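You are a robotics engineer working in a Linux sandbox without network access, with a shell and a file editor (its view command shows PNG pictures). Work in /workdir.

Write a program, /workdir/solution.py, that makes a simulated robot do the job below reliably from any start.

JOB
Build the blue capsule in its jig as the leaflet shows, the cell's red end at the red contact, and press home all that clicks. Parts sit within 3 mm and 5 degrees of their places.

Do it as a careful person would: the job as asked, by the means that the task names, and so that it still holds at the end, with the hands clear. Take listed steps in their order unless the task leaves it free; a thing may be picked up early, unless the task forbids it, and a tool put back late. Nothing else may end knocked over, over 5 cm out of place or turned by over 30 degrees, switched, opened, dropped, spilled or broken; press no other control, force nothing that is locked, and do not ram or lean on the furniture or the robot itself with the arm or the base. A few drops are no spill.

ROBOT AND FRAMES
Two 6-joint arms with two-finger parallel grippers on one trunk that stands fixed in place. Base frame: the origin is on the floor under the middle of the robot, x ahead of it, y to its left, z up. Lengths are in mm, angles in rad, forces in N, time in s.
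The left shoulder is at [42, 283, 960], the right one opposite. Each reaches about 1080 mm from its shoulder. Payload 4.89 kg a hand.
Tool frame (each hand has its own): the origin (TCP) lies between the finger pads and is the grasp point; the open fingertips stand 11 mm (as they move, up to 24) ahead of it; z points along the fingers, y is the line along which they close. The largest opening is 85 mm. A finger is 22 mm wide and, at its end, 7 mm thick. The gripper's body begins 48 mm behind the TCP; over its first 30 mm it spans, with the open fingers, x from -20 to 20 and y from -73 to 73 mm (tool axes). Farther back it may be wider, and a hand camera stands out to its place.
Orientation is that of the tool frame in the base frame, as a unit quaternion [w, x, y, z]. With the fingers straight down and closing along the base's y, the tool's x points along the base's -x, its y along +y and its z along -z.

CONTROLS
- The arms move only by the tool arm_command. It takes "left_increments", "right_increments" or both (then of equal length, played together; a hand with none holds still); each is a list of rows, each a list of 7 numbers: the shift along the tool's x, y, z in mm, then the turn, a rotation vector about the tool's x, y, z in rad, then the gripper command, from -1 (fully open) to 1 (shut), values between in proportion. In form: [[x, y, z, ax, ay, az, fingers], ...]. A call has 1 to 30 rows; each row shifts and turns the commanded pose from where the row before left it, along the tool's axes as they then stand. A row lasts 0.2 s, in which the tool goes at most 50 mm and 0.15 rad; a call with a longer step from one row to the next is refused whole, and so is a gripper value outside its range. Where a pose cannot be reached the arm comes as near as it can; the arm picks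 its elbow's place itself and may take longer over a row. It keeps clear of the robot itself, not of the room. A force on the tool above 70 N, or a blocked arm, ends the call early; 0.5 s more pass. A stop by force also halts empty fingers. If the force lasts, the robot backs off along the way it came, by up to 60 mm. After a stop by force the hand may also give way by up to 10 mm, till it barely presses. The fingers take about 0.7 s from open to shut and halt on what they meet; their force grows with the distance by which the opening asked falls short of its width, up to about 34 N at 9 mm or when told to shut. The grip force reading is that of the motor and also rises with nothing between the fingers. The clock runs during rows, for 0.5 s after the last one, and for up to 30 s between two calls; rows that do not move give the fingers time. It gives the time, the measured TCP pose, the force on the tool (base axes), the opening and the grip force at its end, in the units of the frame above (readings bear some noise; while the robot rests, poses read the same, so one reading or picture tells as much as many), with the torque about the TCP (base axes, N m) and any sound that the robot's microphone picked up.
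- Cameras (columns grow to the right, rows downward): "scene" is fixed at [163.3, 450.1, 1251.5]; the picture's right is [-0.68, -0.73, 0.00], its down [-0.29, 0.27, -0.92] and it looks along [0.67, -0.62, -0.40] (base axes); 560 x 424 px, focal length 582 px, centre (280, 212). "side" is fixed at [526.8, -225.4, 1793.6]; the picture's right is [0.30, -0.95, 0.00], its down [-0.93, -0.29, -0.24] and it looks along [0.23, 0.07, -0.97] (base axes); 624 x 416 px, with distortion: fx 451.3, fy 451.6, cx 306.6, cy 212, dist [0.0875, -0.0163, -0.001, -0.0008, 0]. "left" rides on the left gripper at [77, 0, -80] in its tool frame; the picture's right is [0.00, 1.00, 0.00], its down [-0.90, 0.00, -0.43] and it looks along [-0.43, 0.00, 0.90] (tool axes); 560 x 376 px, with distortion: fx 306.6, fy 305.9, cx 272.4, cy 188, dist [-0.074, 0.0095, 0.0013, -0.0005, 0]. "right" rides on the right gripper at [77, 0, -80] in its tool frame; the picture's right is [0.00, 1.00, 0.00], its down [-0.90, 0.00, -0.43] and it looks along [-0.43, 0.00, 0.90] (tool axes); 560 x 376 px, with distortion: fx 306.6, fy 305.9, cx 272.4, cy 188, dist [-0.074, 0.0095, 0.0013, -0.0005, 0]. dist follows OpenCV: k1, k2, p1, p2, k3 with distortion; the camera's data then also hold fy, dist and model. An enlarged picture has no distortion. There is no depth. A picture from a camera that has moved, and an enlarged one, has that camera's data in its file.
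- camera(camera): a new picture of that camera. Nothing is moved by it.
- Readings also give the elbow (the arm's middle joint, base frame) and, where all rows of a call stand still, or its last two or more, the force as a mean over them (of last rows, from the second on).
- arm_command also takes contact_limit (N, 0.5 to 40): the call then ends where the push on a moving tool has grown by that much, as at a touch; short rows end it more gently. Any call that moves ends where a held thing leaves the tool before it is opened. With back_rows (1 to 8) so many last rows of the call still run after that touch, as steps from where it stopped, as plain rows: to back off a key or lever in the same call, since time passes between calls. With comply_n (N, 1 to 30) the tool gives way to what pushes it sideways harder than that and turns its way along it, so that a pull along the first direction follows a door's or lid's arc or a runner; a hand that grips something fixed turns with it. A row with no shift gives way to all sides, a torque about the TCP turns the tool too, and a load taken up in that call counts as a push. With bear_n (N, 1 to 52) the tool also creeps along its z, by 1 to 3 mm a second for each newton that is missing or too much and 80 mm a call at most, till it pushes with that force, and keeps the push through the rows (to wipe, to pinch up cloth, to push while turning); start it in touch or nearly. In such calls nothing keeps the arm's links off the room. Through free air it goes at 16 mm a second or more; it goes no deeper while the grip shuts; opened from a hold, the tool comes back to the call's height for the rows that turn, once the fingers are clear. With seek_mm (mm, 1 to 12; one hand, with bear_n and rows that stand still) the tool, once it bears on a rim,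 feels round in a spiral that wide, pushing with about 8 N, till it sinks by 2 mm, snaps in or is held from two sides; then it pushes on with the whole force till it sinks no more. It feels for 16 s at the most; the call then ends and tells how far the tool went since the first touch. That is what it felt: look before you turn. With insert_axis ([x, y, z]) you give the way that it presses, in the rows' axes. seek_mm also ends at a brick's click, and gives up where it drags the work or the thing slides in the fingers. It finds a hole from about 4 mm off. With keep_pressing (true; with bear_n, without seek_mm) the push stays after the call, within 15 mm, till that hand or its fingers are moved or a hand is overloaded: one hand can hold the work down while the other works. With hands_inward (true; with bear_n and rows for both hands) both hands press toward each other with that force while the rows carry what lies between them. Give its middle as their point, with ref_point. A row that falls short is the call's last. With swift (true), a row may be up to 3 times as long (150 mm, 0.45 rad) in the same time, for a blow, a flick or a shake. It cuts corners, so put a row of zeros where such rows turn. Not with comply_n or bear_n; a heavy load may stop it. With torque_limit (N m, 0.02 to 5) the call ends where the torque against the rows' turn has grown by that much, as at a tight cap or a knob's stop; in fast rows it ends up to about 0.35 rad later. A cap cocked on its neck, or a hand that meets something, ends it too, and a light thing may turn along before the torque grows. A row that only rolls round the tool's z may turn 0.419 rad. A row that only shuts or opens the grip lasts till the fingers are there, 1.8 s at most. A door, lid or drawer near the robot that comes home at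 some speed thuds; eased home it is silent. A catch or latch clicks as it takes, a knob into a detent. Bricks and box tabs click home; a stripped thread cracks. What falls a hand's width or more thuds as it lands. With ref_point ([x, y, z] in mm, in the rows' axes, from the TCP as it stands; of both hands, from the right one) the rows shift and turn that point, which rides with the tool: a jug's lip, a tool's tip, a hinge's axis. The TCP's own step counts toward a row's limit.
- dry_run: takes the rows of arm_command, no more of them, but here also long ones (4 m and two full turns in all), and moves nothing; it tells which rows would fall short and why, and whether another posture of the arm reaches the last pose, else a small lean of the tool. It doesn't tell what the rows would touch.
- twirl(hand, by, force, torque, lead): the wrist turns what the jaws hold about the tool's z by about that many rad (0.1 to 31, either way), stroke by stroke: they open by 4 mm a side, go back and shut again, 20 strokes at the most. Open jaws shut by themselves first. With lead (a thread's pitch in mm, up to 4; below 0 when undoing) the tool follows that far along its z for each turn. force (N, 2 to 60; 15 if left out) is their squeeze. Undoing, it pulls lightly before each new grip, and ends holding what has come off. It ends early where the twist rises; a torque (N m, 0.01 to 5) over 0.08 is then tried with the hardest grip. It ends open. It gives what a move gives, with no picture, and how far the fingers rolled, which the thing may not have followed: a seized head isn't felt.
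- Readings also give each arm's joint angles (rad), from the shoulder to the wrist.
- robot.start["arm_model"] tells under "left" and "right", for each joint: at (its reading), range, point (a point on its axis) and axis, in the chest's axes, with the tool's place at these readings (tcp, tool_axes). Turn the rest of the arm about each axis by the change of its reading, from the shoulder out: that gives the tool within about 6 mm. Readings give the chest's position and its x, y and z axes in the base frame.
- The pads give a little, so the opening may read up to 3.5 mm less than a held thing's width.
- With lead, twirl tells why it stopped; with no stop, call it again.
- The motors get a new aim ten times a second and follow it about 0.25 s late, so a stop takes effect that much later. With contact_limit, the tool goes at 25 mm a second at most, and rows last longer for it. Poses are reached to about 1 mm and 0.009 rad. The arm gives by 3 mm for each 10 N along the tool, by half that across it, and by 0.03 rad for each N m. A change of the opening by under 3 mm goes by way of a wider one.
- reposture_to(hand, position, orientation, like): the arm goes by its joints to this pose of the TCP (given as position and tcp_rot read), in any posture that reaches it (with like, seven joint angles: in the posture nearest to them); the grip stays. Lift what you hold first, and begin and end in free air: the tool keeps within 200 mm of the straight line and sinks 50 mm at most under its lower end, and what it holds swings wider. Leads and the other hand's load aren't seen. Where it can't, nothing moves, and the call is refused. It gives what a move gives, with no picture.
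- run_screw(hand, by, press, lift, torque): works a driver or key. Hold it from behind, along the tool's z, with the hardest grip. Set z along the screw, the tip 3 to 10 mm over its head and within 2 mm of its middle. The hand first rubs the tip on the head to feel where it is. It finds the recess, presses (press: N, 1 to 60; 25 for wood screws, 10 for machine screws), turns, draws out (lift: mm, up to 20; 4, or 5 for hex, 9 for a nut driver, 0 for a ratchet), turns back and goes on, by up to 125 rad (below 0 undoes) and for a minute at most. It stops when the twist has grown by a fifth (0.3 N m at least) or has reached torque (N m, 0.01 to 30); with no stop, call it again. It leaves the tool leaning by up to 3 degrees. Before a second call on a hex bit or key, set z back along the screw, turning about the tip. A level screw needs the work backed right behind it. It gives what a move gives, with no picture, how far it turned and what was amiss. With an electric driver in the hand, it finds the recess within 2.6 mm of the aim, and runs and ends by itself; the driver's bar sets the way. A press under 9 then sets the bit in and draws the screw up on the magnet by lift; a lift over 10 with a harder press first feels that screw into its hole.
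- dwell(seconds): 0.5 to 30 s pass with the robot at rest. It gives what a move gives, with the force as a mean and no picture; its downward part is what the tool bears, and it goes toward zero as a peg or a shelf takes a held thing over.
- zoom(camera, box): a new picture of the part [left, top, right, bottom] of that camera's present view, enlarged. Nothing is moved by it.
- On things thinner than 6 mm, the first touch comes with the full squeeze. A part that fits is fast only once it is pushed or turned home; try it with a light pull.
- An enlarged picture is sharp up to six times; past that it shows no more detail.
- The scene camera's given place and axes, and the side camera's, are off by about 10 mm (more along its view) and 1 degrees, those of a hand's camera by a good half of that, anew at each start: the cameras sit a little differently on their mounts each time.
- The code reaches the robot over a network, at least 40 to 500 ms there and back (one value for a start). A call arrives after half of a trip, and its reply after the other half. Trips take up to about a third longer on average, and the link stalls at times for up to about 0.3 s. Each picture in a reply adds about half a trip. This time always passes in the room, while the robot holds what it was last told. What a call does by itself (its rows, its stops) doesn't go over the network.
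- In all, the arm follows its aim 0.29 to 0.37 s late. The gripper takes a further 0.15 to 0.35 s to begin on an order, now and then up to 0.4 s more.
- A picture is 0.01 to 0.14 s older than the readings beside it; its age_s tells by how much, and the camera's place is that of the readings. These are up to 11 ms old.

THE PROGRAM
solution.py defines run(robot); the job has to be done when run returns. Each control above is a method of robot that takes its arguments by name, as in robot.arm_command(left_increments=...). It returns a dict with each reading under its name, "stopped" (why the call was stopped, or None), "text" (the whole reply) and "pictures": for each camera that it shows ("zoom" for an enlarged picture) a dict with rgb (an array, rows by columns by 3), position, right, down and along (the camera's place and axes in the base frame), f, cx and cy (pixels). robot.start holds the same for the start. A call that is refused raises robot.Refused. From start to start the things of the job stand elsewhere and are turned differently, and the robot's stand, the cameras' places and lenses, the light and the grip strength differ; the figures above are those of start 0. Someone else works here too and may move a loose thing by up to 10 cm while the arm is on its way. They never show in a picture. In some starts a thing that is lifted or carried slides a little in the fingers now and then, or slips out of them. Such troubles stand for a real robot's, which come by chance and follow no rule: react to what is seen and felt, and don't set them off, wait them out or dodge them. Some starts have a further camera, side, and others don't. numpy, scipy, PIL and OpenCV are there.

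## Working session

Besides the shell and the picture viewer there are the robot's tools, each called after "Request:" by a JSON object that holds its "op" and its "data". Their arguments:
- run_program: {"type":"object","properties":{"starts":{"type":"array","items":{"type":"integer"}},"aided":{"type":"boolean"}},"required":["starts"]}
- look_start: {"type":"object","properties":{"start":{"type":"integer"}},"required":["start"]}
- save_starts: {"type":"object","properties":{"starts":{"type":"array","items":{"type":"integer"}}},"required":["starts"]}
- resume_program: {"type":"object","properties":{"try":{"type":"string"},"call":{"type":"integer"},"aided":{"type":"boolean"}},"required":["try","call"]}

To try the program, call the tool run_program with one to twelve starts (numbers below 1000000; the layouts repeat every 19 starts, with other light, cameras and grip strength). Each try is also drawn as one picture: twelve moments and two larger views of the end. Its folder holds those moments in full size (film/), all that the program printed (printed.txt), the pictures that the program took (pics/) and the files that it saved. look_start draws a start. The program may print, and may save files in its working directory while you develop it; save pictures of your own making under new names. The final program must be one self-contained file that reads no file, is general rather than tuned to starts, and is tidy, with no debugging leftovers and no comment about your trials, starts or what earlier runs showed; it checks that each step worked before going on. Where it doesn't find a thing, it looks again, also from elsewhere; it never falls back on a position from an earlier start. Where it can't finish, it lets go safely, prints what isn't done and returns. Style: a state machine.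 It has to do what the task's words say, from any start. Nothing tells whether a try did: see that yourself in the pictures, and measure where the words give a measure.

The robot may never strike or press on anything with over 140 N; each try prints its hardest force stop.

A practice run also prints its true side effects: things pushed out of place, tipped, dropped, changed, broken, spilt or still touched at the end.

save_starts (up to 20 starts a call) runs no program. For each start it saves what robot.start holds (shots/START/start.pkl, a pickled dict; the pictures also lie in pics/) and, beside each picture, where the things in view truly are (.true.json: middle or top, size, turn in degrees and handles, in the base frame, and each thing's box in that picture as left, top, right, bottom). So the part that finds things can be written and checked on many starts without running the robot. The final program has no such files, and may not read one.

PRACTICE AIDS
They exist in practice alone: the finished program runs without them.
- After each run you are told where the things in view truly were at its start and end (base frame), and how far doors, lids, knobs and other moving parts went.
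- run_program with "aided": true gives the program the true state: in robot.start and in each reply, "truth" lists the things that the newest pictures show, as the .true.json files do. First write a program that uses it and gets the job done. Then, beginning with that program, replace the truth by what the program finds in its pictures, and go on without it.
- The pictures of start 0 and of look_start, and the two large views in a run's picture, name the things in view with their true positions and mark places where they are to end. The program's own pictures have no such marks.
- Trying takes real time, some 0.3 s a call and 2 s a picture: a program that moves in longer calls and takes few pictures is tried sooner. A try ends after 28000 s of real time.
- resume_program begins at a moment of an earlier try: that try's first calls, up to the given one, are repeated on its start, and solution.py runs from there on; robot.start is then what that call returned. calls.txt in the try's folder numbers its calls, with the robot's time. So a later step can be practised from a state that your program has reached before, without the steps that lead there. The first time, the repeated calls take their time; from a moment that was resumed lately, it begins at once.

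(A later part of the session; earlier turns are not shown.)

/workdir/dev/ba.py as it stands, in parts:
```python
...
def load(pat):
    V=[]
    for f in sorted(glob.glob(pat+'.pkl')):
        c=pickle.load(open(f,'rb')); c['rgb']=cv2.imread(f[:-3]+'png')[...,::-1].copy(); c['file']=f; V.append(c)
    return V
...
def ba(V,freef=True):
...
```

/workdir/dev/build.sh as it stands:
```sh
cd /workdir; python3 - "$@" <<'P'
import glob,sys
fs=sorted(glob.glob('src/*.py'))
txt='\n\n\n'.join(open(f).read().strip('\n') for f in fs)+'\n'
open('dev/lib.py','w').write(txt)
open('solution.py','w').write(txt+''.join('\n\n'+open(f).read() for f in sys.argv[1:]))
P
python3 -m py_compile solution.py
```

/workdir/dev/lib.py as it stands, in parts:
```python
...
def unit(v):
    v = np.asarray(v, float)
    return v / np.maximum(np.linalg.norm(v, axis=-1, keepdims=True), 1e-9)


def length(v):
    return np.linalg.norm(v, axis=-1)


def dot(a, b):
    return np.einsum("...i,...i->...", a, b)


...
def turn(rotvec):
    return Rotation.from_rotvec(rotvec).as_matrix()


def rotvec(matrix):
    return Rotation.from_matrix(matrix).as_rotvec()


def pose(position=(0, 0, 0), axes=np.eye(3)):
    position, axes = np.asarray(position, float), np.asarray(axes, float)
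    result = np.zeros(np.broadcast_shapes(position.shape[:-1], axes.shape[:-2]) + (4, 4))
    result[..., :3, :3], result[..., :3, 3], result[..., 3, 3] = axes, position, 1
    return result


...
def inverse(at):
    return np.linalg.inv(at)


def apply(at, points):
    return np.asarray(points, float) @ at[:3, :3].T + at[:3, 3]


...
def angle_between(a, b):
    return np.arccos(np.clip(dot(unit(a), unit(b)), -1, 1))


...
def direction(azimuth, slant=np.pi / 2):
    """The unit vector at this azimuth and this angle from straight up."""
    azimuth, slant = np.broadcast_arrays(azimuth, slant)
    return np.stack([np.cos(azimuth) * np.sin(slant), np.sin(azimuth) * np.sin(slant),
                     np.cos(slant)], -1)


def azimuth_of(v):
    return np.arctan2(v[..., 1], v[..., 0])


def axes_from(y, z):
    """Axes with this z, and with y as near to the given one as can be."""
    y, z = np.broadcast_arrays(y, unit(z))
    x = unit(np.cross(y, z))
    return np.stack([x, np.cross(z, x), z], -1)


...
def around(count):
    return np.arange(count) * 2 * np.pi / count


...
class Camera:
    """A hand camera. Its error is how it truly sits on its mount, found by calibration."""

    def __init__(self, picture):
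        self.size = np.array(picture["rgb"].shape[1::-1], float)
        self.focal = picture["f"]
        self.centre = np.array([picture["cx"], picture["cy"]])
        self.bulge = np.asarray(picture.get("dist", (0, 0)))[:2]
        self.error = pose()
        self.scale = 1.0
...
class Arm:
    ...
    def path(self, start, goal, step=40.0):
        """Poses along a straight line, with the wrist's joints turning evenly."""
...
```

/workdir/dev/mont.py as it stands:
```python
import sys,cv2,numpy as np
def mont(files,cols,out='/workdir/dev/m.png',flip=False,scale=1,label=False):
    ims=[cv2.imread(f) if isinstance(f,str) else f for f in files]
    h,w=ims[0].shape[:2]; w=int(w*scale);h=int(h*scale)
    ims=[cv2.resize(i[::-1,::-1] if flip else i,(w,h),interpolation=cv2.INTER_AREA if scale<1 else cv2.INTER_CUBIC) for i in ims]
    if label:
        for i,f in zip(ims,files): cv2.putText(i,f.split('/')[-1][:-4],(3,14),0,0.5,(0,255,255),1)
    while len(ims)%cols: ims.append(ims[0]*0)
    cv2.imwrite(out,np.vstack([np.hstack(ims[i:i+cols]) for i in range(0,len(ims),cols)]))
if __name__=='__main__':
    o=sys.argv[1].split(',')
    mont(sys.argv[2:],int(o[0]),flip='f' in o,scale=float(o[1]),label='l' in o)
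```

View /workdir/dev/m.png

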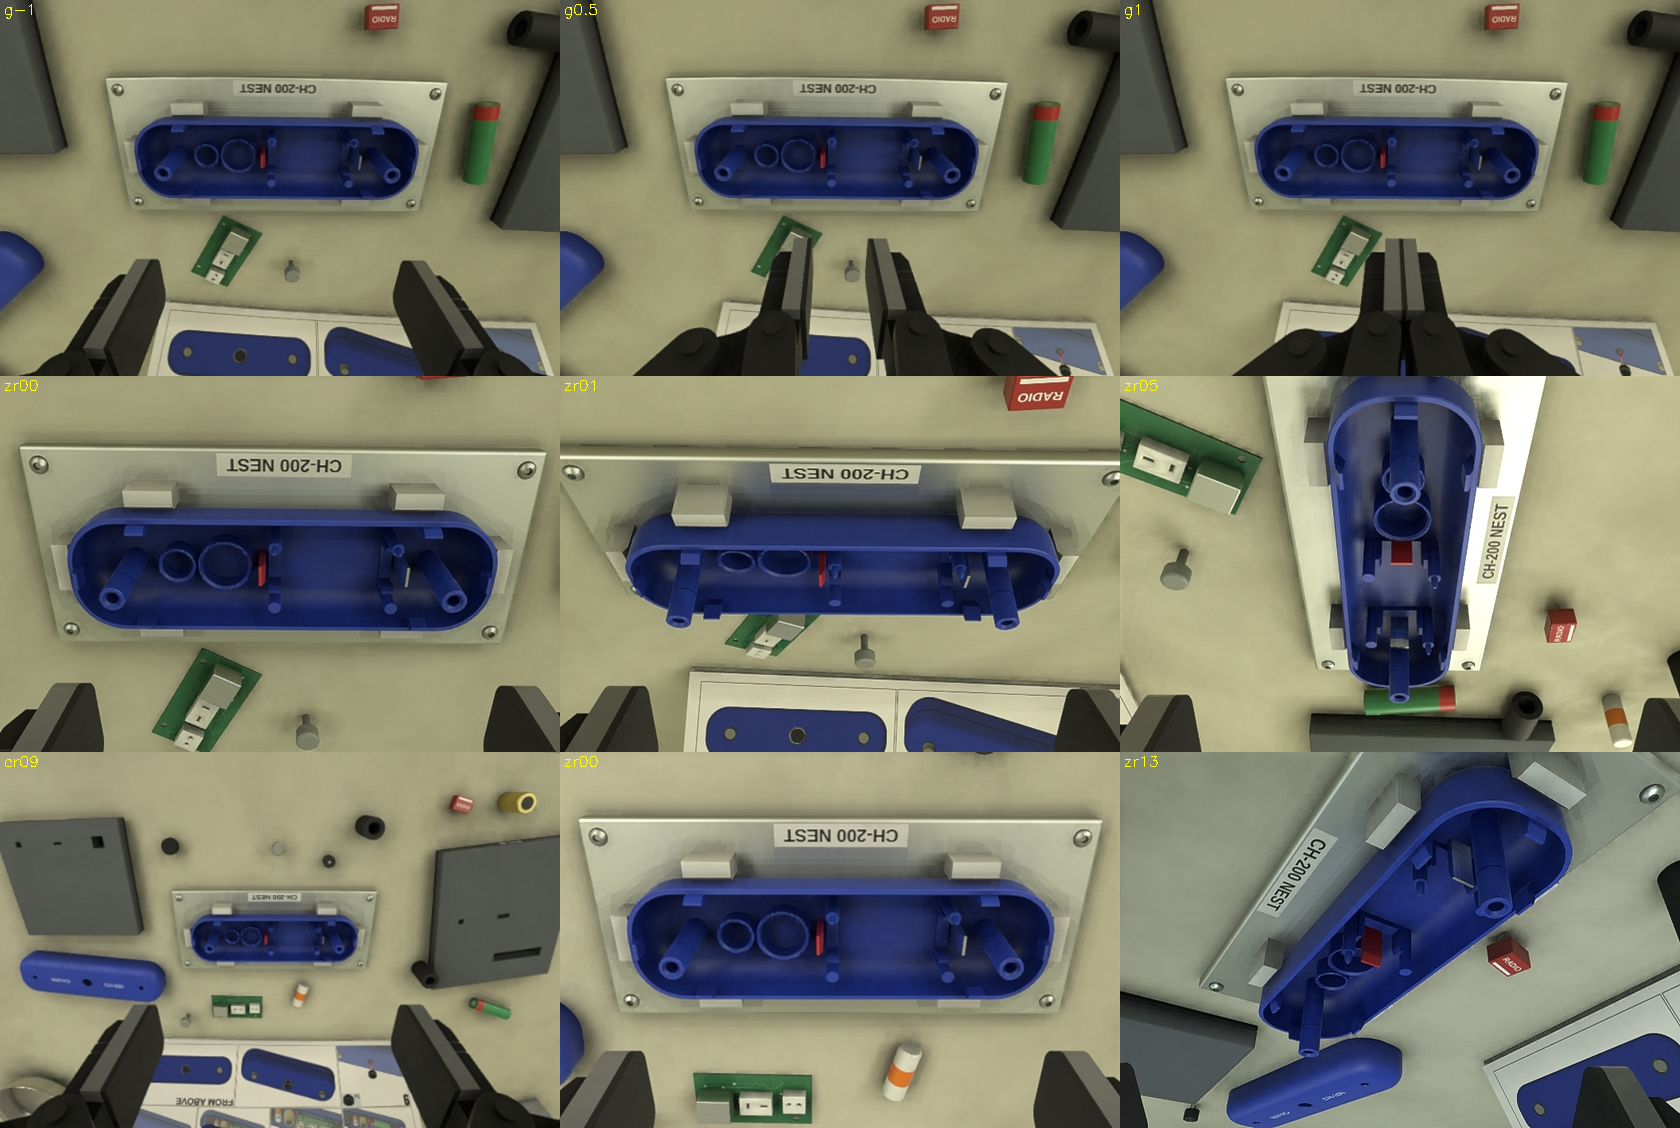

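Request:
{"op": "run_program", "data": {"starts": [18], "aided": true}}

```text
start 18: the program ran to its end; ended at 191 s after 158 calls; force stops 0; side effects: none; picture: runs/009_start18/film.png
truly, at the start (base frame, mm): rubber buffer middle [632.0, 188.0, 758.0], turned 52.0 degrees; rubber buffer middle [828.0, 186.0, 769.0], turned 88.0 degrees; brass sensor middle [760.0, 48.0, 757.0], turned -146.0 degrees; drying cartridge middle [900.0, 112.0, 758.0], turned 110.0 degrees; logger board middle [699.0, -125.0, 747.0], turned 136.0 degrees; green cell middle [848.0, 63.0, 749.0], turned -161.0 degrees; radio module middle [704.0, -11.0, 748.0], turned -86.0 degrees; beeper module middle [925.0, -113.0, 748.0], turned -38.0 degrees; upper shell middle [799.0, -493.0, 753.0], turned -179.0 degrees; push pin middle [883.0, -56.0, 751.0], turned 128.0 degrees; push pin middle [621.0, -161.0, 751.0], turned -120.0 degrees; rubber bung middle [630.0, -7.0, 747.0], turned -73.0 degrees; kitting block middle [788.0, 170.0, 749.0], turned -90.0 degrees; kitting block middle [738.0, -340.0, 749.0], turned -90.0 degrees
truly, at the end (base frame, mm): rubber buffer middle [632.0, 188.0, 758.0], turned 52.0 degrees; rubber buffer middle [828.0, 186.0, 769.0], turned 88.0 degrees; brass sensor middle [760.0, 48.0, 757.0], turned -146.0 degrees; drying cartridge middle [900.0, 112.0, 758.0], turned 110.0 degrees; logger board middle [699.0, -125.0, 747.0], turned 136.0 degrees; green cell middle [848.0, 63.0, 749.0], turned -161.0 degrees; radio module middle [704.0, -11.0, 748.0], turned -86.0 degrees; beeper module middle [925.0, -113.0, 748.0], turned -38.0 degrees; upper shell middle [799.0, -493.0, 753.0], turned -179.0 degrees; push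 pin middle [883.0, -56.0, 751.0], turned 128.0 degrees; push pin middle [621.0, -161.0, 751.0], turned -120.0 degrees; rubber bung middle [630.0, -7.0, 747.0], turned -73.0 degrees; lower shell middle [808.0, -95.0, 771.0], turned -90.0 degrees; kitting block middle [738.0, -340.0, 749.0], turned -90.0 degrees; kitting block middle [788.0, 170.0, 749.0], turned -90.0 degrees; capsule leaflet middle [1056.0, 30.0, 873.0], turned -91.0 degrees
```

```bash
cd /workdir; rm dev/m.png; python3 dev/mont.py 4,0.8,f,l runs/008_start8/radio_module_l0_{00,30}.png runs/008_start8/beeper_module_r2_{30,80}.png runs/008_start15/rubber_bung_r4_{30,80}.png runs/008_start17/push_pin_r3_30.png runs/008_start17/brass_sensor_r0_{50,10}.png runs/008_start0/lower_shell_r4_{20,21,40}.png runs/009_start18/{gripall0,gripall1,grip0_85,grip0_22}.png
```

```text
(no output)
```

View /workdir/dev/m.png

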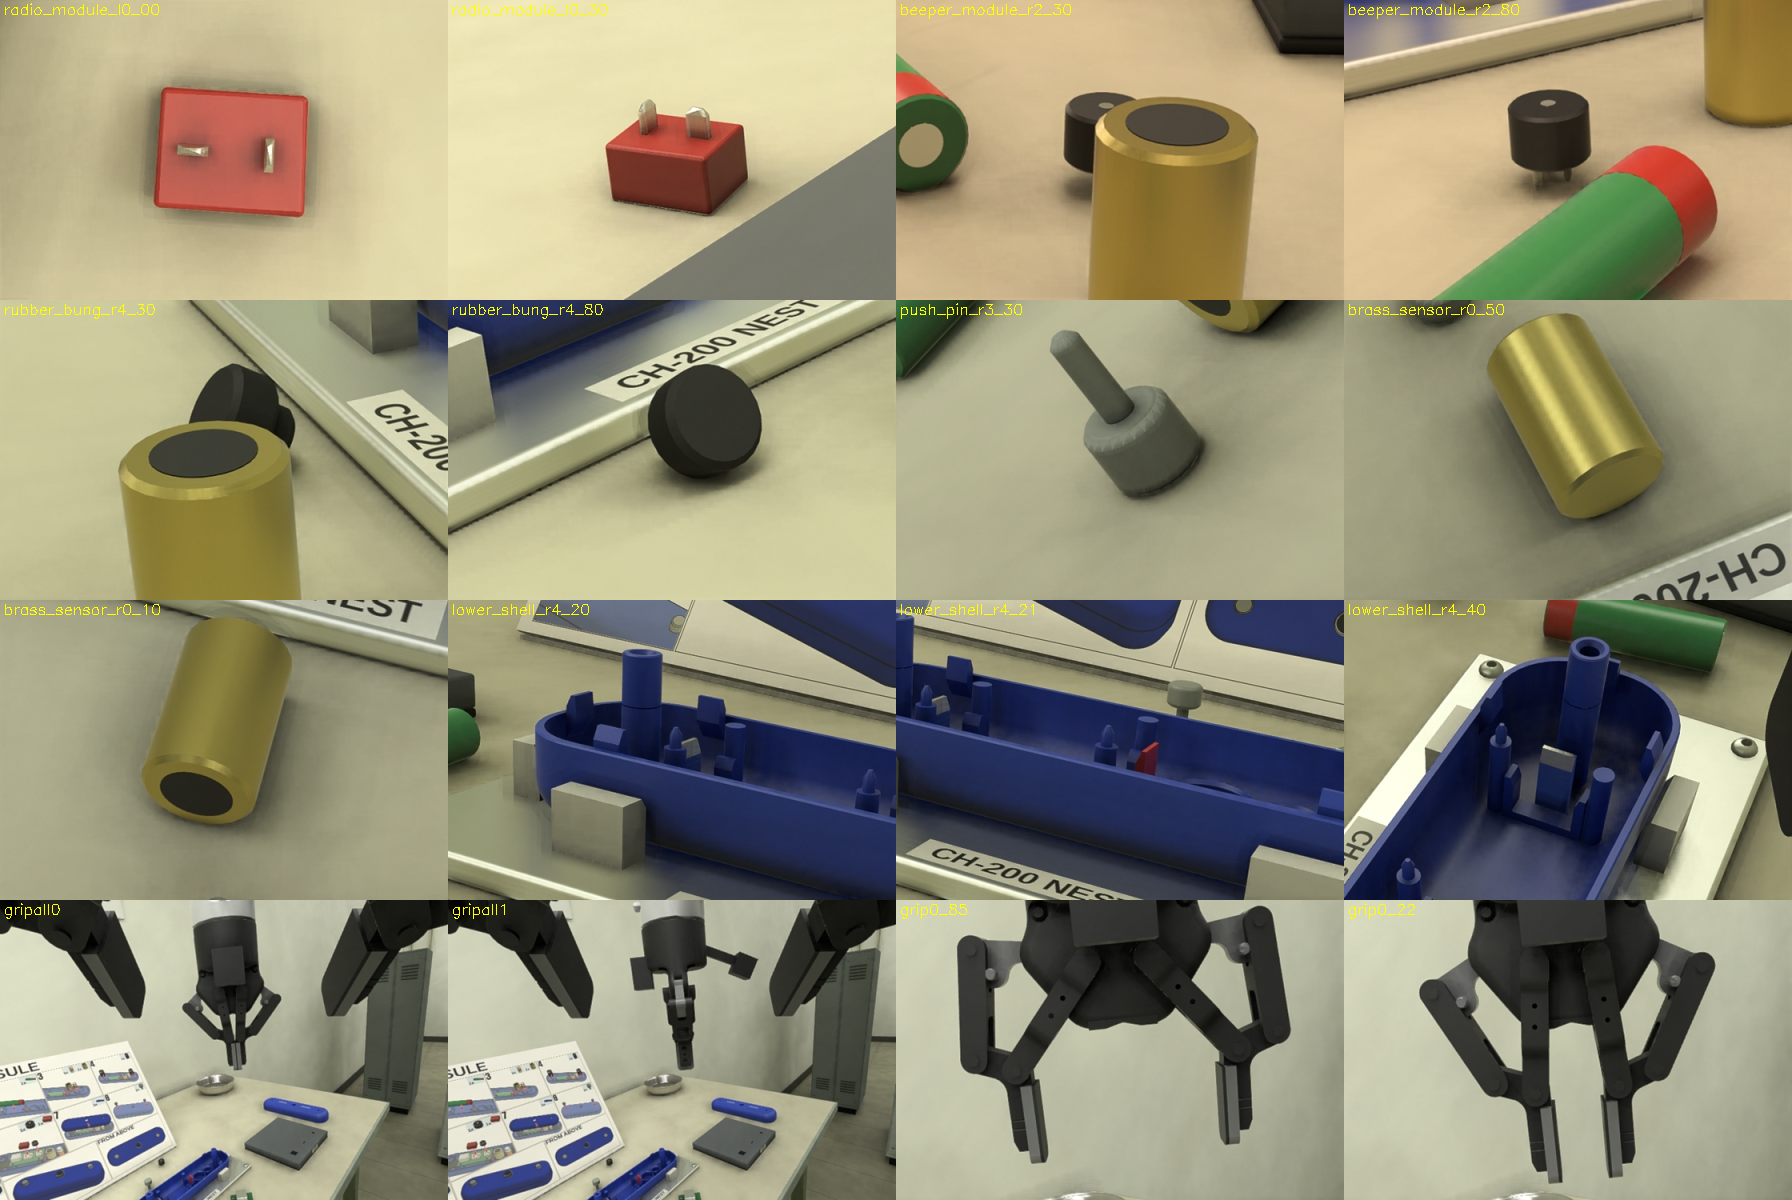

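```bash
cd /workdir; cat > dev/ortho.py <<'E'
import sys; sys.path.insert(0,'/workdir/dev')
from lib import *
from ba import load
def ortho(cs,err,O,U,V,ur,vr,res,scale=1,gamma=1,step=10):
    u,v=np.meshgrid(np.arange(ur[0],ur[1],1/res),np.arange(vr[1],vr[0],-1/res))
    P=np.asarray(O)+u[...,None]*U+v[...,None]*V
    out=np.zeros(u.shape+(3,),np.uint8)
    for c in cs:
        C=pose(c['position'],axes_from(c['down'],c['along']))@err
        q=apply(inverse(C),P); x=(q[...,0]/q[...,2]*c['f']*scale+c['cx']-.5).astype('f'); y=(q[...,1]/q[...,2]*c['f']*scale+c['cy']-.5).astype('f')
        m=(x>1)&(x<c['rgb'].shape[1]-2)&(y>1)&(y<c['rgb'].shape[0]-2)
        out[m]=cv2.remap(c['rgb'],x,y,cv2.INTER_CUBIC)[m]
    out=((out[...,::-1]/255.)**gamma*255).astype('uint8').copy()
    for a in range(int(np.ceil(ur[0]/step))*step,int(ur[1]),step):
        cv2.putText(out,str(a),(int((a-ur[0])*res)-8,12),0,.4,(0,0,255),1)
        for b in range(int(np.ceil(vr[0]/step))*step,int(vr[1]),step):
            cv2.drawMarker(out,(int(round((a-ur[0])*res)),int(round((vr[1]-b)*res))),(0,255,255),cv2.MARKER_CROSS,5)
            cv2.putText(out,str(b),(0,int((vr[1]-b)*res)+4),0,.4,(0,0,255),1)
    return out
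E
python3 - <<'E'
import sys; sys.path.insert(0,'/workdir/dev')
from ortho import *
from ba import ba
x=ba(load('runs/008_start0/calr*')+load('runs/006_start0/zr??'),False)
err=pose(x[:3],turn(x[3:6])); O=[808,-145,748]
L=lambda i:load(f'runs/008_start0/lower_shell_r4_{i}?')
a=ortho(L(0),err,np.add(O,[0,0,22]),-Y,X,(-112,112),(-36,36),8,gamma=.6)
b=ortho(L(1),err,O,-Y,Z,(-112,112),(-10,56),8,gamma=.6)
c=ortho(L(2),err,np.add(O,[-15,0,0]),-Y,Z,(-112,112),(-10,40),8,gamma=.6)
cv2.imwrite('dev/m.png',np.vstack([a,b,c]))
print([ (L(i)[0]['position']-O).round() for i in range(3)])
E
```

```text
6545 3503 rms 0.275 med 0.151 [-4.7413 -3.2109  5.5465 -0.0047  0.0119 -0.0084  0.    ] [0.027  0.0345 0.0387 0.0001 0.0001 0.0001 0.    ]
[array([-10.,  -4., 234.]), array([-111.,  -41.,  196.]), array([-232.,  -85.,  105.])]
```

View /workdir/dev/m.png

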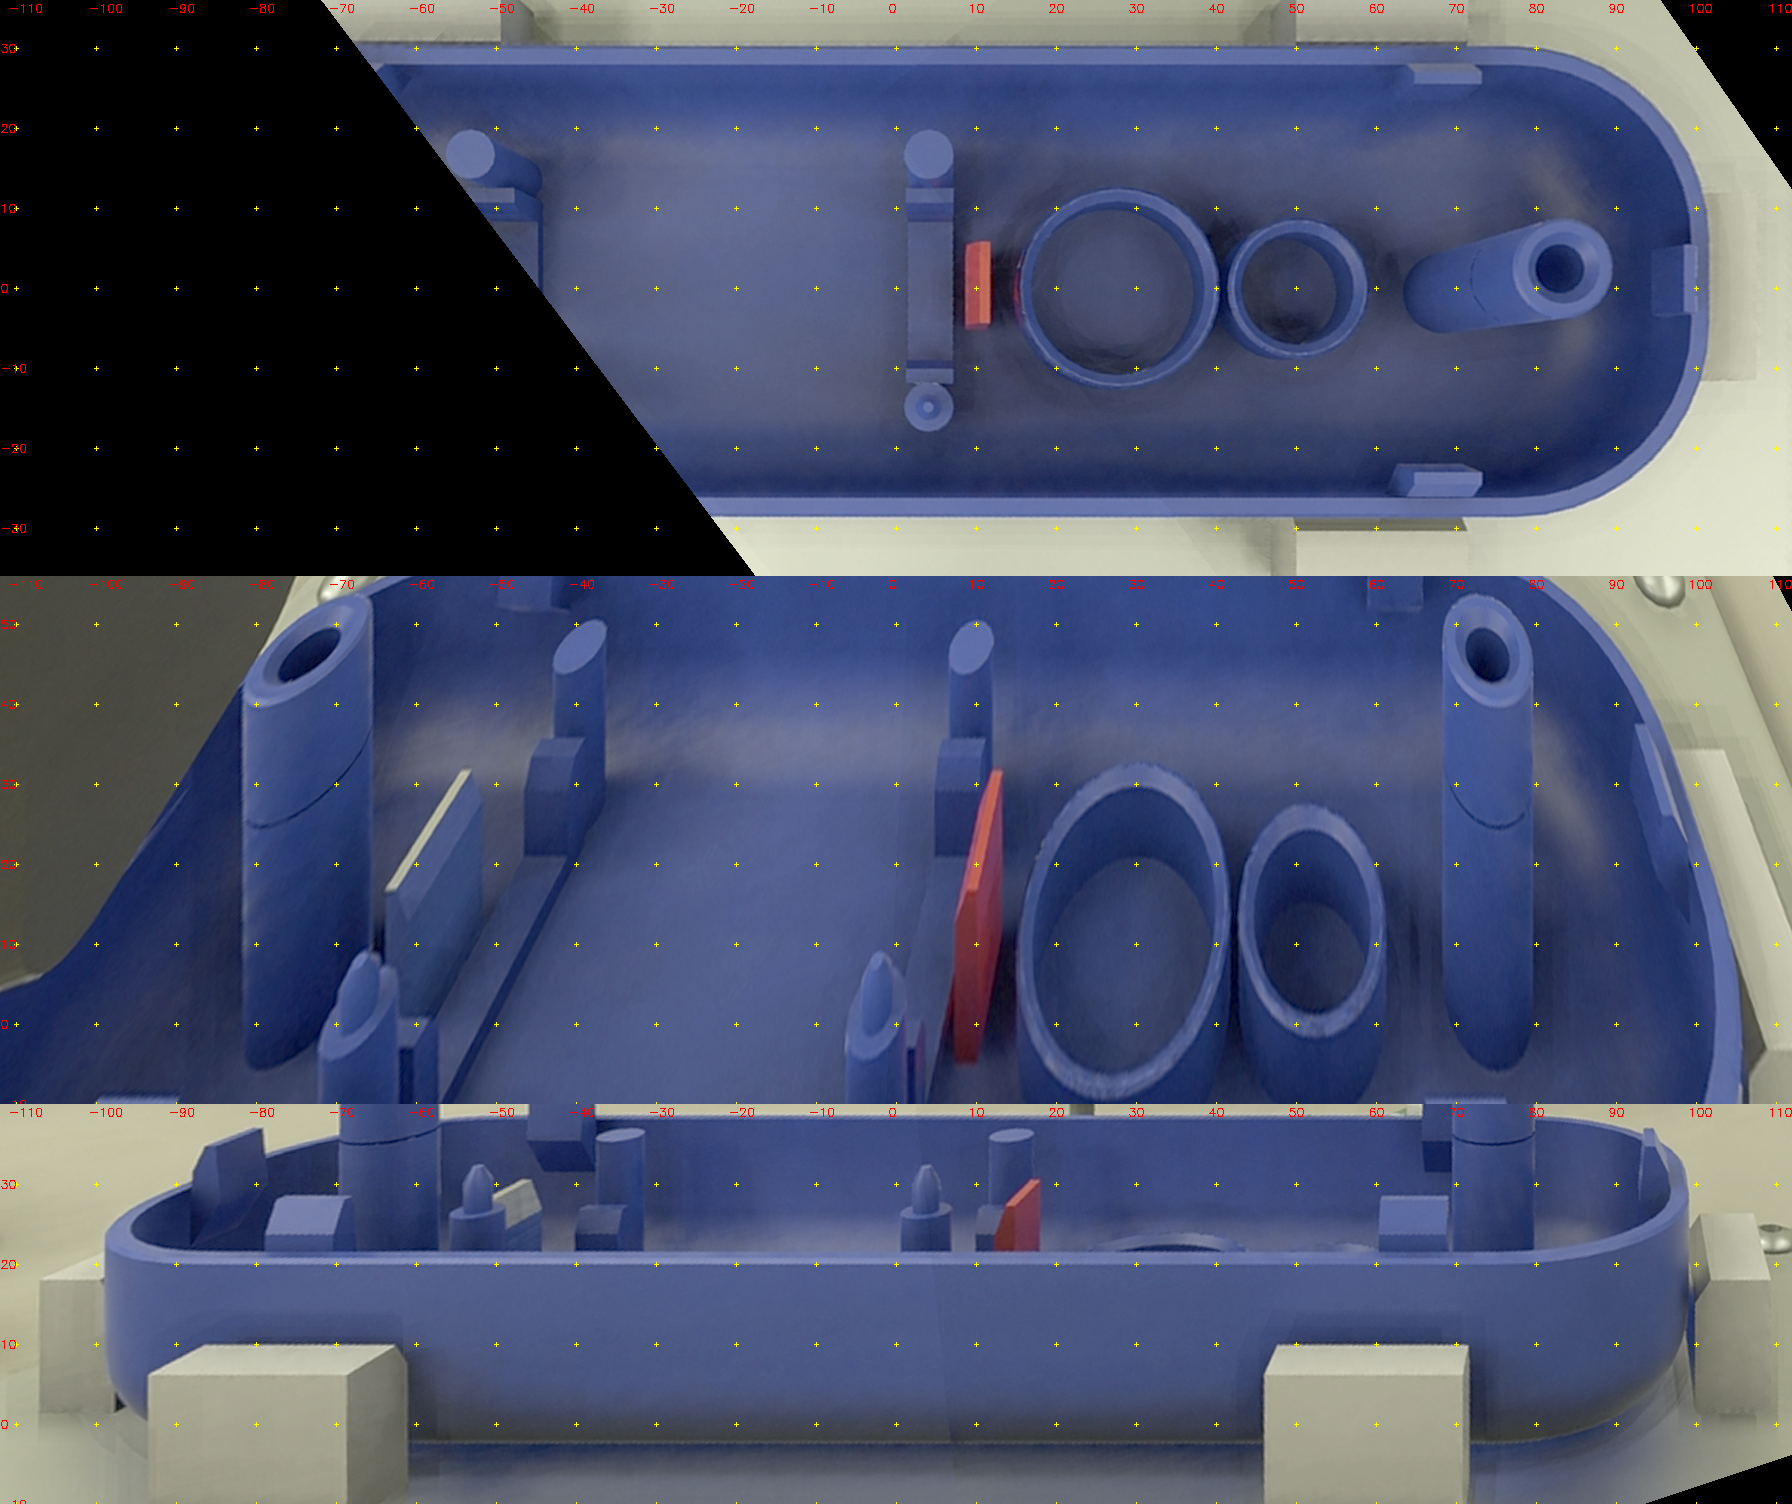

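```bash
cd /workdir; cat > src/20_shapes.py <<'E'
# ------------------------------------------------------------------------ solid models

# Colours against the table's: mean and spread of log brightness, log red/green, log blue/green.
PAINTS = {
    "any": ((0, 0, 0), (99, 99, 99)),
    "blue": ((0, 0, 0), (99, 99, 99)),
    "green": ((0, 0, 0), (99, 99, 99)),
    "red": ((0, 0, 0), (99, 99, 99)),
    "orange": ((0, 0, 0), (99, 99, 99)),
    "brass": ((0, 0, 0), (99, 99, 99)),
    "black": ((0, 0, 0), (99, 99, 99)),
    "grey": ((0, 0, 0), (99, 99, 99)),
    "slate": ((0, 0, 0), (99, 99, 99)),
    "white": ((0, 0, 0), (99, 99, 99)),
    "steel": ((0, 0, 0), (99, 99, 99)),
}
PAINT = {name: index for index, name in enumerate(PAINTS)}


def outline(half_x, half_y, radius):
    """The corners of a rounded rectangle, a circle or a rectangle, counterclockwise."""
    if half_x == half_y == radius:
        return direction(around(32))[:, :2] * radius * 1.003
    steps = np.linspace(0, np.pi / 2, 9) if radius else np.zeros(1)
    corners = np.array([[1, 1], [-1, 1], [-1, -1], [1, -1]]) * [half_x - radius, half_y - radius]
    return np.concatenate([corner + radius * direction(steps + index * np.pi / 2)[:, :2]
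                           for index, corner in enumerate(corners)])


def loft(paint, rings, at=pose(), closed=True):
    """Painted faces over rings (z, half x, half y, corner radius[, paint from here on])."""
    loops, faces = [], []
    for z, half_x, half_y, radius, *next_paint in rings:
        corners = outline(half_x, half_y, radius)
        loops.append(apply(at, np.c_[corners, np.full(len(corners), z)]))
        if len(loops) > 1:
            low, high = loops[-2:]
            faces += [(np.array([low[i - 1], low[i], high[i], high[i - 1]]), paint)
                      for i in range(len(low))]
        elif closed:
            faces.append((loops[0][::-1], paint))
        paint = next_paint[0] if next_paint else paint
    return faces + [(loops[-1], paint)] * closed


def lathe(paint, profile, x=0.0, y=0.0, closed=True):
    """A turned piece with a profile of (z, radius[, paint from here on])."""
    return loft(paint, [(z, r, r, r, *rest) for z, r, *rest in profile], pose([x, y, 0]), closed)


def box(paint, x, y, half_x, half_y, bottom, top):
    return loft(paint, [(z, half_x, half_y, 0) for z in (bottom, top)], pose([x, y, 0]))


def patch(paint, x, y, z, half_x, half_y=None, down=False):
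    """A flat mark on a level face: a disc, or a rectangle where half_y is given."""
    corners = outline(half_x, half_y, 0) if half_y else outline(half_x, half_x, half_x)
    corners = np.c_[corners + [x, y], np.full(len(corners), z + (-0.02 if down else 0.02))]
    return [(corners[::-1] if down else corners, paint)]


def hidden(points, triangles, slack=0.3):
    """Which points lie behind a triangle, as seen from the origin."""
    a, b, c = triangles.transpose(1, 0, 2)
    volume = dot(a, np.cross(b, c))
    facing = volume < -1e-3
    if not facing.any() or not len(points):
        return np.zeros(len(points), bool)
    a, b, c, volume = a[facing], b[facing], c[facing], volume[facing, None]
    u, v, w = (points @ (np.cross(p, q) / volume).T for p, q in ((b, c), (c, a), (a, b)))
    behind = u + v + w > 1 + slack / length(points)[:, None]
    return (behind & (u > 0) & (v > 0) & (w > 0)).any(1)


class Shape:
    """Painted faces, with points sampled along their edges and over their surface."""

    def __init__(self, faces, spacing=1.5):
        triangles, paints, sides = [], [], {}
        for corners, paint in faces:
            fan = [corners[[0, i, i + 1]] for i in range(1, len(corners) - 1)]
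            triangles += fan
            paints += [PAINT[paint]] * len(fan)
            normal = unit(np.cross(corners, np.roll(corners, -1, 0)).sum(0))
            for a, b in zip(corners, np.roll(corners, -1, 0)):
                sides[tuple(a), tuple(b)] = normal, PAINT[paint]
        self.triangles = np.array(triangles)
        self.corners = np.unique(self.triangles.reshape(-1, 3), axis=0)
        self.middle = (self.corners.min(0) + self.corners.max(0)) / 2
        self.radius = length(self.corners - self.middle).max()
        self.sample_edges(sides, spacing)
        self.sample_surface(np.array(paints), spacing)

    def sample_edges(self, sides, spacing):
        rows, done, travelled = [], set(), 0.0
        for (a, b), left in sides.items():
            if (b, a) in done:
                continue
            done.add((a, b))
            right = sides.get((b, a), (-left[0], PAINT["any"]))
            a, run = np.array(a), np.subtract(b, a)
            size, tangent = length(run), unit(run)
            count = int((travelled + size) / spacing) - int(travelled / spacing)
            travelled += size
            rows += [(a + run * (i + 0.5) / count, tangent, (left[0], right[0]), (left[1], right[1]))
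                     for i in range(count)]
        self.edge_points, self.tangents, self.edge_normals, self.edge_paints = map(np.array, zip(*rows))
        self.painted = self.edge_paints[:, 0] != self.edge_paints[:, 1]
        self.sharp = dot(self.edge_normals[:, 0], self.edge_normals[:, 1]) < 0.8

    def sample_surface(self, paints, spacing):
        random = np.random.default_rng(0)
        a, b, c = self.triangles.transpose(1, 0, 2)
        areas = length(np.cross(b - a, c - a)) / 2
        count = int(np.clip(1.5 * areas.sum() / spacing ** 2, 600, 9000))
        chosen = random.choice(len(areas), count, p=areas / areas.sum())
        self.points = np.einsum("nk,nki->ni", random.dirichlet(np.ones(3), count), self.triangles[chosen])
        self.normals = unit(np.cross(b - a, c - a))[chosen]
        self.paints = paints[chosen]

    def edges_from(self, eye, most):
        """The edge samples seen from this place, and which of their two faces show."""
        shown = dot(self.edge_normals, (eye - self.edge_points)[:, None]) > 0
        wanted = (shown[:, 0] != shown[:, 1]) | (shown[:, 0] & (self.sharp | self.painted))
        index = thinned(np.flatnonzero(wanted), 2 * most)
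        lifted = self.edge_points[index] + 0.03 * self.edge_normals[index].sum(1)
        index = thinned(index[~hidden(lifted - eye, self.triangles - eye)], most)
        return index, shown[index]


def thinned(items, most):
    return items[np.linspace(0, len(items) - 1, most).astype(int)] if len(items) > most else items
E
cat > src/30_vision.py <<'E'
# ---------------------------------------------------------------------------- pictures

CAMERA_MOUNT = pose([77, 0, -80], axes_from([-0.9027, 0, -0.4302], [-0.4302, 0, 0.9027]))


class Camera:
    """A hand camera. Its error is how it truly sits on its mount, found by calibration."""

    def __init__(self, picture):
        self.size = np.array(picture["rgb"].shape[1::-1], float)
        self.focal = picture["f"]
        self.centre = np.array([picture["cx"], picture["cy"]])
        self.bulge = np.asarray(picture.get("dist", (0, 0)))[:2]
        self.error = pose()
        self.scale = 1.0
        self.table_colour = np.array([180.0, 175.0, 135.0])

    @staticmethod
    def tool_pose(picture):
        given = pose(picture["position"], axes_from(picture["down"], picture["along"]))
        return given @ inverse(CAMERA_MOUNT)

    @property
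    def mount(self):
        return CAMERA_MOUNT @ self.error

    def box(self, tool, point, span):
        if point is None:
            return [0, 0, *map(float, self.size)]
        seen = apply(inverse(tool @ self.mount), point)
        ray = seen[:2] / seen[2]
        ray = ray * (1 + self.bulge[0] * (ray @ ray) + self.bulge[1] * (ray @ ray) ** 2)
        half = self.size / 2 * np.clip(span * self.focal / seen[2] / self.size[1], 1 / 6, 1)
        middle = np.clip(self.centre + self.focal * ray, half, self.size - half)
        return [float(v) for v in np.r_[np.maximum(middle - half, 0),
                                        np.minimum(middle + half, self.size)]]


def likeness(tones, paint):
    """From 0 to 1: how well these tones fit a paint, or an array of paints."""
    mean, spread = np.array(list(PAINTS.values()), np.float32).transpose(1, 0, 2)
    off = (tones - mean[paint]) / spread[paint]
    return 1 / (1 + (dot(off, off) / 10) ** 3)


class View:
    """One undistorted picture of a hand camera, with the hand's pose and opening."""

    def __init__(self, camera, picture, opening):
        self.camera, self.picture, self.opening = camera, picture, opening
        self.tool = camera.tool_pose(picture)
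        self.image = cv2.GaussianBlur(picture["rgb"].astype(np.float32), (0, 0), 0.7)
        self.size = np.array(self.image.shape[1::-1])
        self.centre = np.array([picture["cx"], picture["cy"]]) - 0.5
        self.screens = np.zeros((0, 3, 3))

    @property
    def at(self):
        return self.tool @ self.camera.mount

    @property
    def eye(self):
        return self.at[:3, 3]

    @property
    def focal(self):
        return self.picture["f"] * self.camera.scale

    def pixels(self, points):
        seen = apply(inverse(self.at), points)
        return self.centre + self.focal * seen[..., :2] / np.maximum(seen[..., 2:], 1)

    def rays(self, pixels):
        flat = (np.asarray(pixels, float) - self.centre) / self.focal
        return unit(np.concatenate([flat, np.ones_like(flat[..., :1])], -1)) @ self.at[:3, :3].T

    def on_level(self, pixels, height):
        rays = self.rays(pixels)
        return self.eye + rays * (height - self.eye[2]) / np.minimum(rays[..., 2:], -1e-3)

    def inside(self, pixels, border=3):
        return ((pixels > border) & (pixels < self.size - 1 - border)).all(-1)

    def shows(self, points):
        """Which points lie in the picture with nothing known in front of them."""
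        return self.inside(self.pixels(points)) & ~hidden(points - self.eye, self.screens - self.eye, 1.0)

    def colours(self, pixels):
        return cv2.remap(self.image, pixels.astype(np.float32), None, cv2.INTER_LINEAR,
                         borderMode=cv2.BORDER_REPLICATE)

    def tones(self, colours):
        logs = np.log((colours / self.camera.table_colour.astype(np.float32) + 0.08) / 1.08)
        return logs @ np.array([[1 / 3, 1, 0], [1 / 3, -1, -1], [1 / 3, 0, 1]], np.float32)


# ----------------------------------------------------------------------------- fitting

class Trace:
    """A shape's visible edges in one view, each matched with an edge of the picture."""

    def __init__(self, shape, view, at, most=320):
        self.shape, self.view = shape, view
        index, shown = shape.edges_from(apply(inverse(at), view.eye), most)
        clear = view.shows(apply(at, shape.edge_points[index]))
        self.share = clear.mean() if len(clear) else 0.0
        self.index, self.shown = index[clear], shown[clear]
        self.points = shape.edge_points[self.index]
        self.paints = np.where(self.shown, shape.edge_paints[self.index], PAINT["any"])
        self.plain = np.where(self.shown.all(1) & ~shape.painted[self.index], 0.3, 1.0)

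    def match(self, at, reach):
        """Seeks the best edge up to reach mm to either side of each sample."""
        view, points = self.view, apply(at, self.points)
        pixels = view.pixels(points)
        along = unit(view.pixels(points + 0.1 * self.shape.tangents[self.index] @ at[:3, :3].T) - pixels)
        self.across = along[:, ::-1] * [-1, 1]
        self.per_mm = view.focal / length(points.mean(0) - view.eye)
        self.reach = max(reach * self.per_mm, 2.0)
        steps = np.arange(-int(self.reach) - 4, int(self.reach) + 5)
        lines = pixels[:, None] + steps[:, None] * self.across[:, None]
        colours = sum(view.colours(lines + side * along[:, None]) for side in (-1.5, 0, 1.5)) / 3
        tones = view.tones(colours)
        slope = length(colours[:, 2:] - colours[:, :-2])
        before, here, after = slope[:, 1:-3], slope[:, 2:-2], slope[:, 3:-1]
        change = length((tones[:, 4:-2] - tones[:, 2:-4]) * np.float32([1, 1.5, 1.5])) ** 2
        score = change / (change + 0.05 ** 2) * (0.6 + 0.4 * change / (change + 0.25 ** 2))
        score *= (here >= before) & (here > after)
        for side, (own, other) in enumerate(((np.s_[:, :-6], np.s_[:, 6:]), (np.s_[:, 6:], np.s_[:, :-6]))):
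            fits = likeness(tones, self.paints[:, side, None])
            rim = (self.paints[:, side] != PAINT["any"]) & ~self.shown[:, 1 - side]
            score *= (0.1 + 0.9 * fits[own]) * (1 - 0.3 * fits[other] * rim[:, None])
        best = np.argmax(score * np.exp(-(steps[3:-3] / self.reach) ** 2), 1)
        row = np.arange(len(best))
        before, here, after = before[row, best], here[row, best], after[row, best]
        self.offset = steps[3:-3][best] + np.clip(
            (after - before) / np.maximum(4 * here - 2 * before - 2 * after, 1e-6), -0.5, 0.5)
        self.found = pixels + self.offset[:, None] * self.across
        self.score = score[row, best]

    def equations(self, at, pivot):
        """Misses in pixels, their weights, and their slopes by the pose and by the camera."""
        view, camera = self.view, self.view.at
        points = apply(at, self.points)
        seen = apply(inverse(camera), points)
        flat = view.focal * seen[:, :2] / seen[:, 2:]
        miss = dot(flat + view.centre - self.found, self.across)
        slope = np.c_[self.across * view.focal, -dot(flat, self.across)] / seen[:, 2:]
        outer = slope @ camera[:3, :3].T
        weight = self.plain * self.score / (1 + (miss / (0.35 * self.reach)) ** 2)
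        return (miss, weight, np.c_[outer, np.cross(points - pivot, outer)],
                np.c_[-slope, -np.cross(seen, slope), dot(flat, self.across)])

    def support(self):
        """The share of the edges that the picture bears out."""
        near = np.abs(self.offset) < max(1.2, 0.35 * self.per_mm)
        return np.average(near * np.minimum(self.score / 0.2, 1), weights=self.plain)


def nudged(at, step, pivot):
    return pose(pivot + step[:3], turn(step[3:6])) @ pose(-pivot) @ at


def traces_of(shape, views, at, most=320):
    traces = [Trace(shape, view, at, most) for view in views]
    return [trace for trace in traces if len(trace.index) >= 8]


def refine(shape, views, at, reaches=(3, 2, 1.2, 0.7, 0.4), loose=(20, 20, 20, 1, 1, 1), cameras=()):
    """Fits a pose, and the errors of these cameras, to the pictures' edges.

    loose tells how far the pose may be off. Gives the pose and the share of edges found.
    """
    first, traces = at, []
    for number, reach in enumerate(reaches):
        if number % 2 == 0:
            traces = traces_of(shape, views, at, 600 if cameras else 320)
        if not traces:
            return at, 0.0
        for trace in traces:
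            trace.match(at, reach)
        for _ in range(3):
            pivot = apply(at, shape.middle)
            gone = [pivot - apply(first, shape.middle), rotvec(at[:3, :3] @ first[:3, :3].T)]
            spread = [loose]
            for camera in cameras:
                gone += [camera.error[:3, 3], rotvec(camera.error[:3, :3]), [camera.scale - 1]]
                spread.append([5, 5, 10, 0.01, 0.01, 0.01, SCALE_SPREAD])
            normal = np.diag(1 / np.concatenate(spread) ** 2)
            pull = normal @ np.concatenate(gone)
            for trace in traces:
                miss, weight, by_pose, by_camera = trace.equations(at, pivot)
                slopes = np.hstack([by_pose] + [by_camera * (camera is trace.view.camera) for camera in cameras])
                weight = weight / trace.reach ** 2
                normal += slopes.T @ (slopes * weight[:, None])
                pull += slopes.T @ (miss * weight)
            step = -np.linalg.solve(normal, pull)
            at = nudged(at, step, pivot)
            for camera, own in zip(cameras, step[6:].reshape(-1, 7)):
                camera.error = camera.error @ pose(own[:3], turn(own[3:6]))
                camera.scale *= 1 + own[6]
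    for trace in traces:
        trace.match(at, 0.5)
    return at, float(np.average([trace.support() for trace in traces], weights=[trace.share for trace in traces]))


SCALE_SPREAD = 1e-5
E
cat > dev/dt.py <<'E'
# dev tools
import sys,glob,pickle,time,builtins; sys.path.insert(0,'/workdir/dev')
import lib
from lib import *
from ba import load
from mont import mont
np.set_printoptions(suppress=True,precision=3,linewidth=200)
P0=pickle.load(open('/workdir/shots/0/start.pkl','rb'))['pictures']['right']
def newcam(): return Camera(P0)
def views(pat,cam): return [View(cam,c,c.get('opening',85)) for c in load(pat)]
def draw(view,items,k=1,gamma=1,found=False):
    im=cv2.resize(((view.picture['rgb'][...,::-1]/255.)**gamma*255).astype('uint8'),None,fx=k,fy=k,interpolation=cv2.INTER_CUBIC)
    for shape,at in items:
        t=Trace(shape,view,at,900)
        if len(t.index)<2: continue
        t.match(at,.5)
        good=(np.abs(t.offset)<max(1.2,.35*t.per_mm))&(t.score>.1)
        for p,g in zip(view.pixels(apply(at,t.points)),good):
            cv2.circle(im,tuple((((p+.5)*k-.5)*8).astype(int)),6,(0,255,255) if g else (255,0,255),-1,cv2.LINE_AA,3)
    return im
def fitdims(build,par,sets,free=None,reaches=(1.5,1,.7,.5,.4,.3),spacing=1.013,prior=.5,fixpose=False):
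    """sets: list of [views, pose]; updates par and poses"""
    free=free or list(par); p0=dict(par)
    for reach in reaches:
        S=Shape(build(**par),spacing); D=[]
        for k in free:
            for e in (1e-7,-1e-7):
                S2=Shape(build(**dict(par,**{k:par[k]+e})),spacing)
                if len(S2.edge_points)==len(S.edge_points) and abs(S2.edge_points-S.edge_points).max()<1e-5: break
            else: print('bad',k); S2=S
            D.append((S2.edge_points-S.edge_points)/e)
        D=np.array(D); n=len(free); N=n+6*len(sets)
        H=np.diag(np.r_[np.full(n,1/prior**2),np.full(N-n,1e12 if fixpose else 1e-3)]); g=H@np.r_[[par[k]-p0[k] for k in free],np.zeros(N-n)]; sup=[];ms=[]
        for i,(vs,at) in enumerate(sets):
            for t in traces_of(S,vs,at,1500):
                t.match(at,reach); miss,w,bp,_=t.equations(at,at[:3,3]); J=np.zeros((len(miss),N))
                J[:,:n]=np.einsum('ni,kni->nk',bp[:,:3]@at[:3,:3],D[:,t.index]); J[:,n+6*i:n+6*i+6]=bp
                H+=J.T@(J*w[:,None]); g+=J.T@(miss*w); sup.append(t.support()); ms.append(np.median(abs(miss))/t.per_mm)
        s=-np.linalg.solve(H,g)*1.2
        for k,d in zip(free,s): par[k]+=d
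        for i,st in enumerate(sets): st[1]=nudged(st[1],s[n+6*i:n+6*i+6],st[1][:3,3])
    sd=np.sqrt(np.diag(np.linalg.inv(H)))
    print('support %.2f med %.3f'%(np.mean(sup),np.mean(ms)),', '.join(f'{k}={par[k]:.2f}'+('?' if e>.08 else '') for k,e in zip(free,sd)))
    return Shape(build(**par),spacing)
def pstr(at): return f"{at[:3,3].round(2)} yaw {np.degrees(azimuth_of(at[:3,0])):.2f} tilt {np.degrees(angle_between(at[:3,2],Z)):.2f}"
def cstr(c): return f"{c.error[:3,3].round(2)} {(rotvec(c.error[:3,:3])*1000).round(1)} {c.scale:.4f}"
E
dev/build.sh; cat > dev/fit_shell.py <<'E'
from dt import *
def shell(hx,hy,cr,wall,rz,fl,px,pr,pz,bore,ch,xa,xb,py,qr,qz,peg,pegz,tipz,s1,o1,i1,z1,s2,o2,i2,z2,cx,cxi,cxt,cw,cz,czk,jaw,jawo,jawz,bed,tx,tz):
    F=loft('blue',[(0,hx-8,hy-8,cr-8),(1.1,hx-4,hy-4,cr-4),(4,hx-1.1,hy-1.1,cr-1.1),(8,hx,hy,cr),(rz,hx,hy,cr),(rz,hx-wall,hy-wall,cr-wall),(8,hx-wall,hy-wall,cr-wall),(5.1,hx-3,hy-3,cr-3),(3,hx-5.1,hy-5.1,cr-5.1),(fl,hx-8,hy-8,cr-8)])
    for s in (-1,1):
        F+=lathe('blue',[(fl,pr),(pz-.4,pr),(pz,pr-.4),(pz,ch),(pz-1.2,bore),(pz-12,bore)],s*px)
        for x in (xa,xb):
            F+=lathe('blue',[(fl,qr),(qz,qr)],x,s*py)
            F+=box('blue',x,s*(jaw+jawo)/2,3,(jawo-jaw)/2,fl,jawz)
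        for t in (-1,1): F+=box('blue',s*tx,t*25.3,4.5,1,18,tz)
    for x in (xa,xb):
        F+=lathe('blue',[(qz,peg),(pegz,peg),(tipz,.6)],x,-py)
        F+=box('blue',x,0,3,jaw-.01,fl,bed)
    F+=lathe('blue',[(fl,o1),(z1,o1),(z1,i1+.8),(z1-.8,i1),(fl,i1)],s1,closed=False)+lathe('blue',[(fl,o2),(z2,o2),(z2,i2+.8),(z2-.8,i2),(fl,i2)],s2,closed=False)
    F+=box('red',(cx+cxi)/2,0,(cx-cxi)/2,cw,fl,czk)+box('red',(cx+cxt)/2,0,(cx-cxt)/2,cw,czk+.01,cz)
    return F
par=dict(hx=100,hy=29,cr=24,wall=2.2,rz=26,fl=2.2,px=74,pr=5.5,pz=46.6,bore=2.7,ch=3.9,xa=-52.2,xb=3.8,py=15.5,qr=3,qz=26.5,peg=1.6,pegz=30,tipz=32.4,s1=29,o1=12.9,i1=11.3,z1=13,s2=52,o2=8.9,i2=7.3,z2=13,cx=11.4,cxi=9,cxt=10.6,cw=5,cz=24,czk=20,jaw=9.3,jawo=12,jawz=20,bed=5,tx=66,tz=32)
if __name__=='__main__':
    cam=newcam(); cam.error=pose([-4.74,-3.21,5.55],turn([-.0047,.0119,-.0084]))
    V=views('runs/008_start0/calr*',cam)+views('runs/008_start0/lower*',cam)+views('runs/006_start0/zr??',cam)
    at=pose([808,-145,748],turn(-Z*np.pi/2)); S=Shape(shell(**par))
    for it in range(3):
        t=time.time(); at,s=refine(S,V,at,(2,1,.7,.5,.3) if it==0 else (.5,.3,.3),cameras=[cam]); print(pstr(at),s,cstr(cam),time.time()-t)
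        st=[[V[9:36],at]]; S=fitdims(shell,par,st,[k for k in par if k not in('rz',)],reaches=(1.2,.8,.5) if it==0 else (.5,.3,.3)); at=st[0][1]
    lib.SCALE_SPREAD=.005
    at2,s=refine(S,V,at,(.5,.3,.3),cameras=[cam]); print(pstr(at2),s,cstr(cam))
    mont([draw(V[9+i],[(S,at2)],1.5,.6) for i in (3,4,12,22)],2)
E
python3 dev/fit_shell.py
```

```text
[ 808.5  -144.98  747.92] yaw -90.03 tilt 0.18 0.7558567595610034 [-4.85 -3.44  4.85] [-5.9 12.3 -8.2] 1.0000 3.0253219604492188
support 0.78 med 0.186 hx=100.01, hy=28.83, cr=23.70, wall=2.16, fl=2.84, px=74.22, pr=5.50, pz=46.89, bore=2.64, ch=3.98, xa=-52.13, xb=4.03, py=15.45, qr=2.96, qz=27.02, peg=1.54, pegz=30.64?, tipz=32.55, s1=28.76, o1=12.99, i1=11.42, z1=13.46, s2=52.18, o2=9.06, i2=7.40, z2=13.30, cx=11.57, cxi=8.77, cxt=10.30, cw=5.01, cz=24.16, czk=20.25?, jaw=9.47, jawo=12.22, jawz=19.49, bed=5.80, tx=66.16, tz=31.78
[ 808.56 -144.94  747.86] yaw -90.01 tilt 0.11 0.7904768896031211 [-4.81 -3.48  4.87] [-6.  12.2 -8.8] 1.0000 2.139841318130493
support 0.79 med 0.168 hx=99.99, hy=28.79, cr=23.63, wall=2.14, fl=2.88, px=74.22, pr=5.49, pz=47.03, bore=2.67, ch=3.90, xa=-52.11, xb=4.04, py=15.44, qr=2.97, qz=27.05, peg=1.55, pegz=30.79?, tipz=32.54, s1=28.69, o1=13.02, i1=11.41, z1=13.74, s2=52.17, o2=9.08, i2=7.40, z2=13.68, cx=11.58, cxi=8.79, cxt=10.31, cw=5.01, cz=24.15, czk=20.30?, jaw=9.48, jawo=12.26, jawz=19.30, bed=5.87, tx=66.25, tz=31.64
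[ 808.57 -144.93  747.82] yaw -90.01 tilt 0.10 0.7959270949402067 [-4.81 -3.44  4.89] [-5.8 12.1 -8.8] 1.0000 1.860276222229004
support 0.79 med 0.165 hx=100.00, hy=28.78, cr=23.65, wall=2.14, fl=2.89, px=74.21, pr=5.49, pz=47.06, bore=2.69, ch=3.88, xa=-52.11, xb=4.04, py=15.44, qr=2.97, qz=27.06, peg=1.55, pegz=30.76?, tipz=32.57, s1=28.68, o1=13.02, i1=11.41, z1=13.80, s2=52.16, o2=9.06, i2=7.40, z2=13.82, cx=11.59, cxi=8.78, cxt=10.31, cw=5.01, cz=24.17, czk=20.29?, jaw=9.47, jawo=12.26, jawz=18.92, bed=5.89, tx=66.32, tz=31.56
[ 808.57 -144.93  747.81] yaw -90.01 tilt 0.11 0.7945207155429727 [-4.8  -3.42  5.01] [-5.7 12.1 -8.9] 0.9996
```

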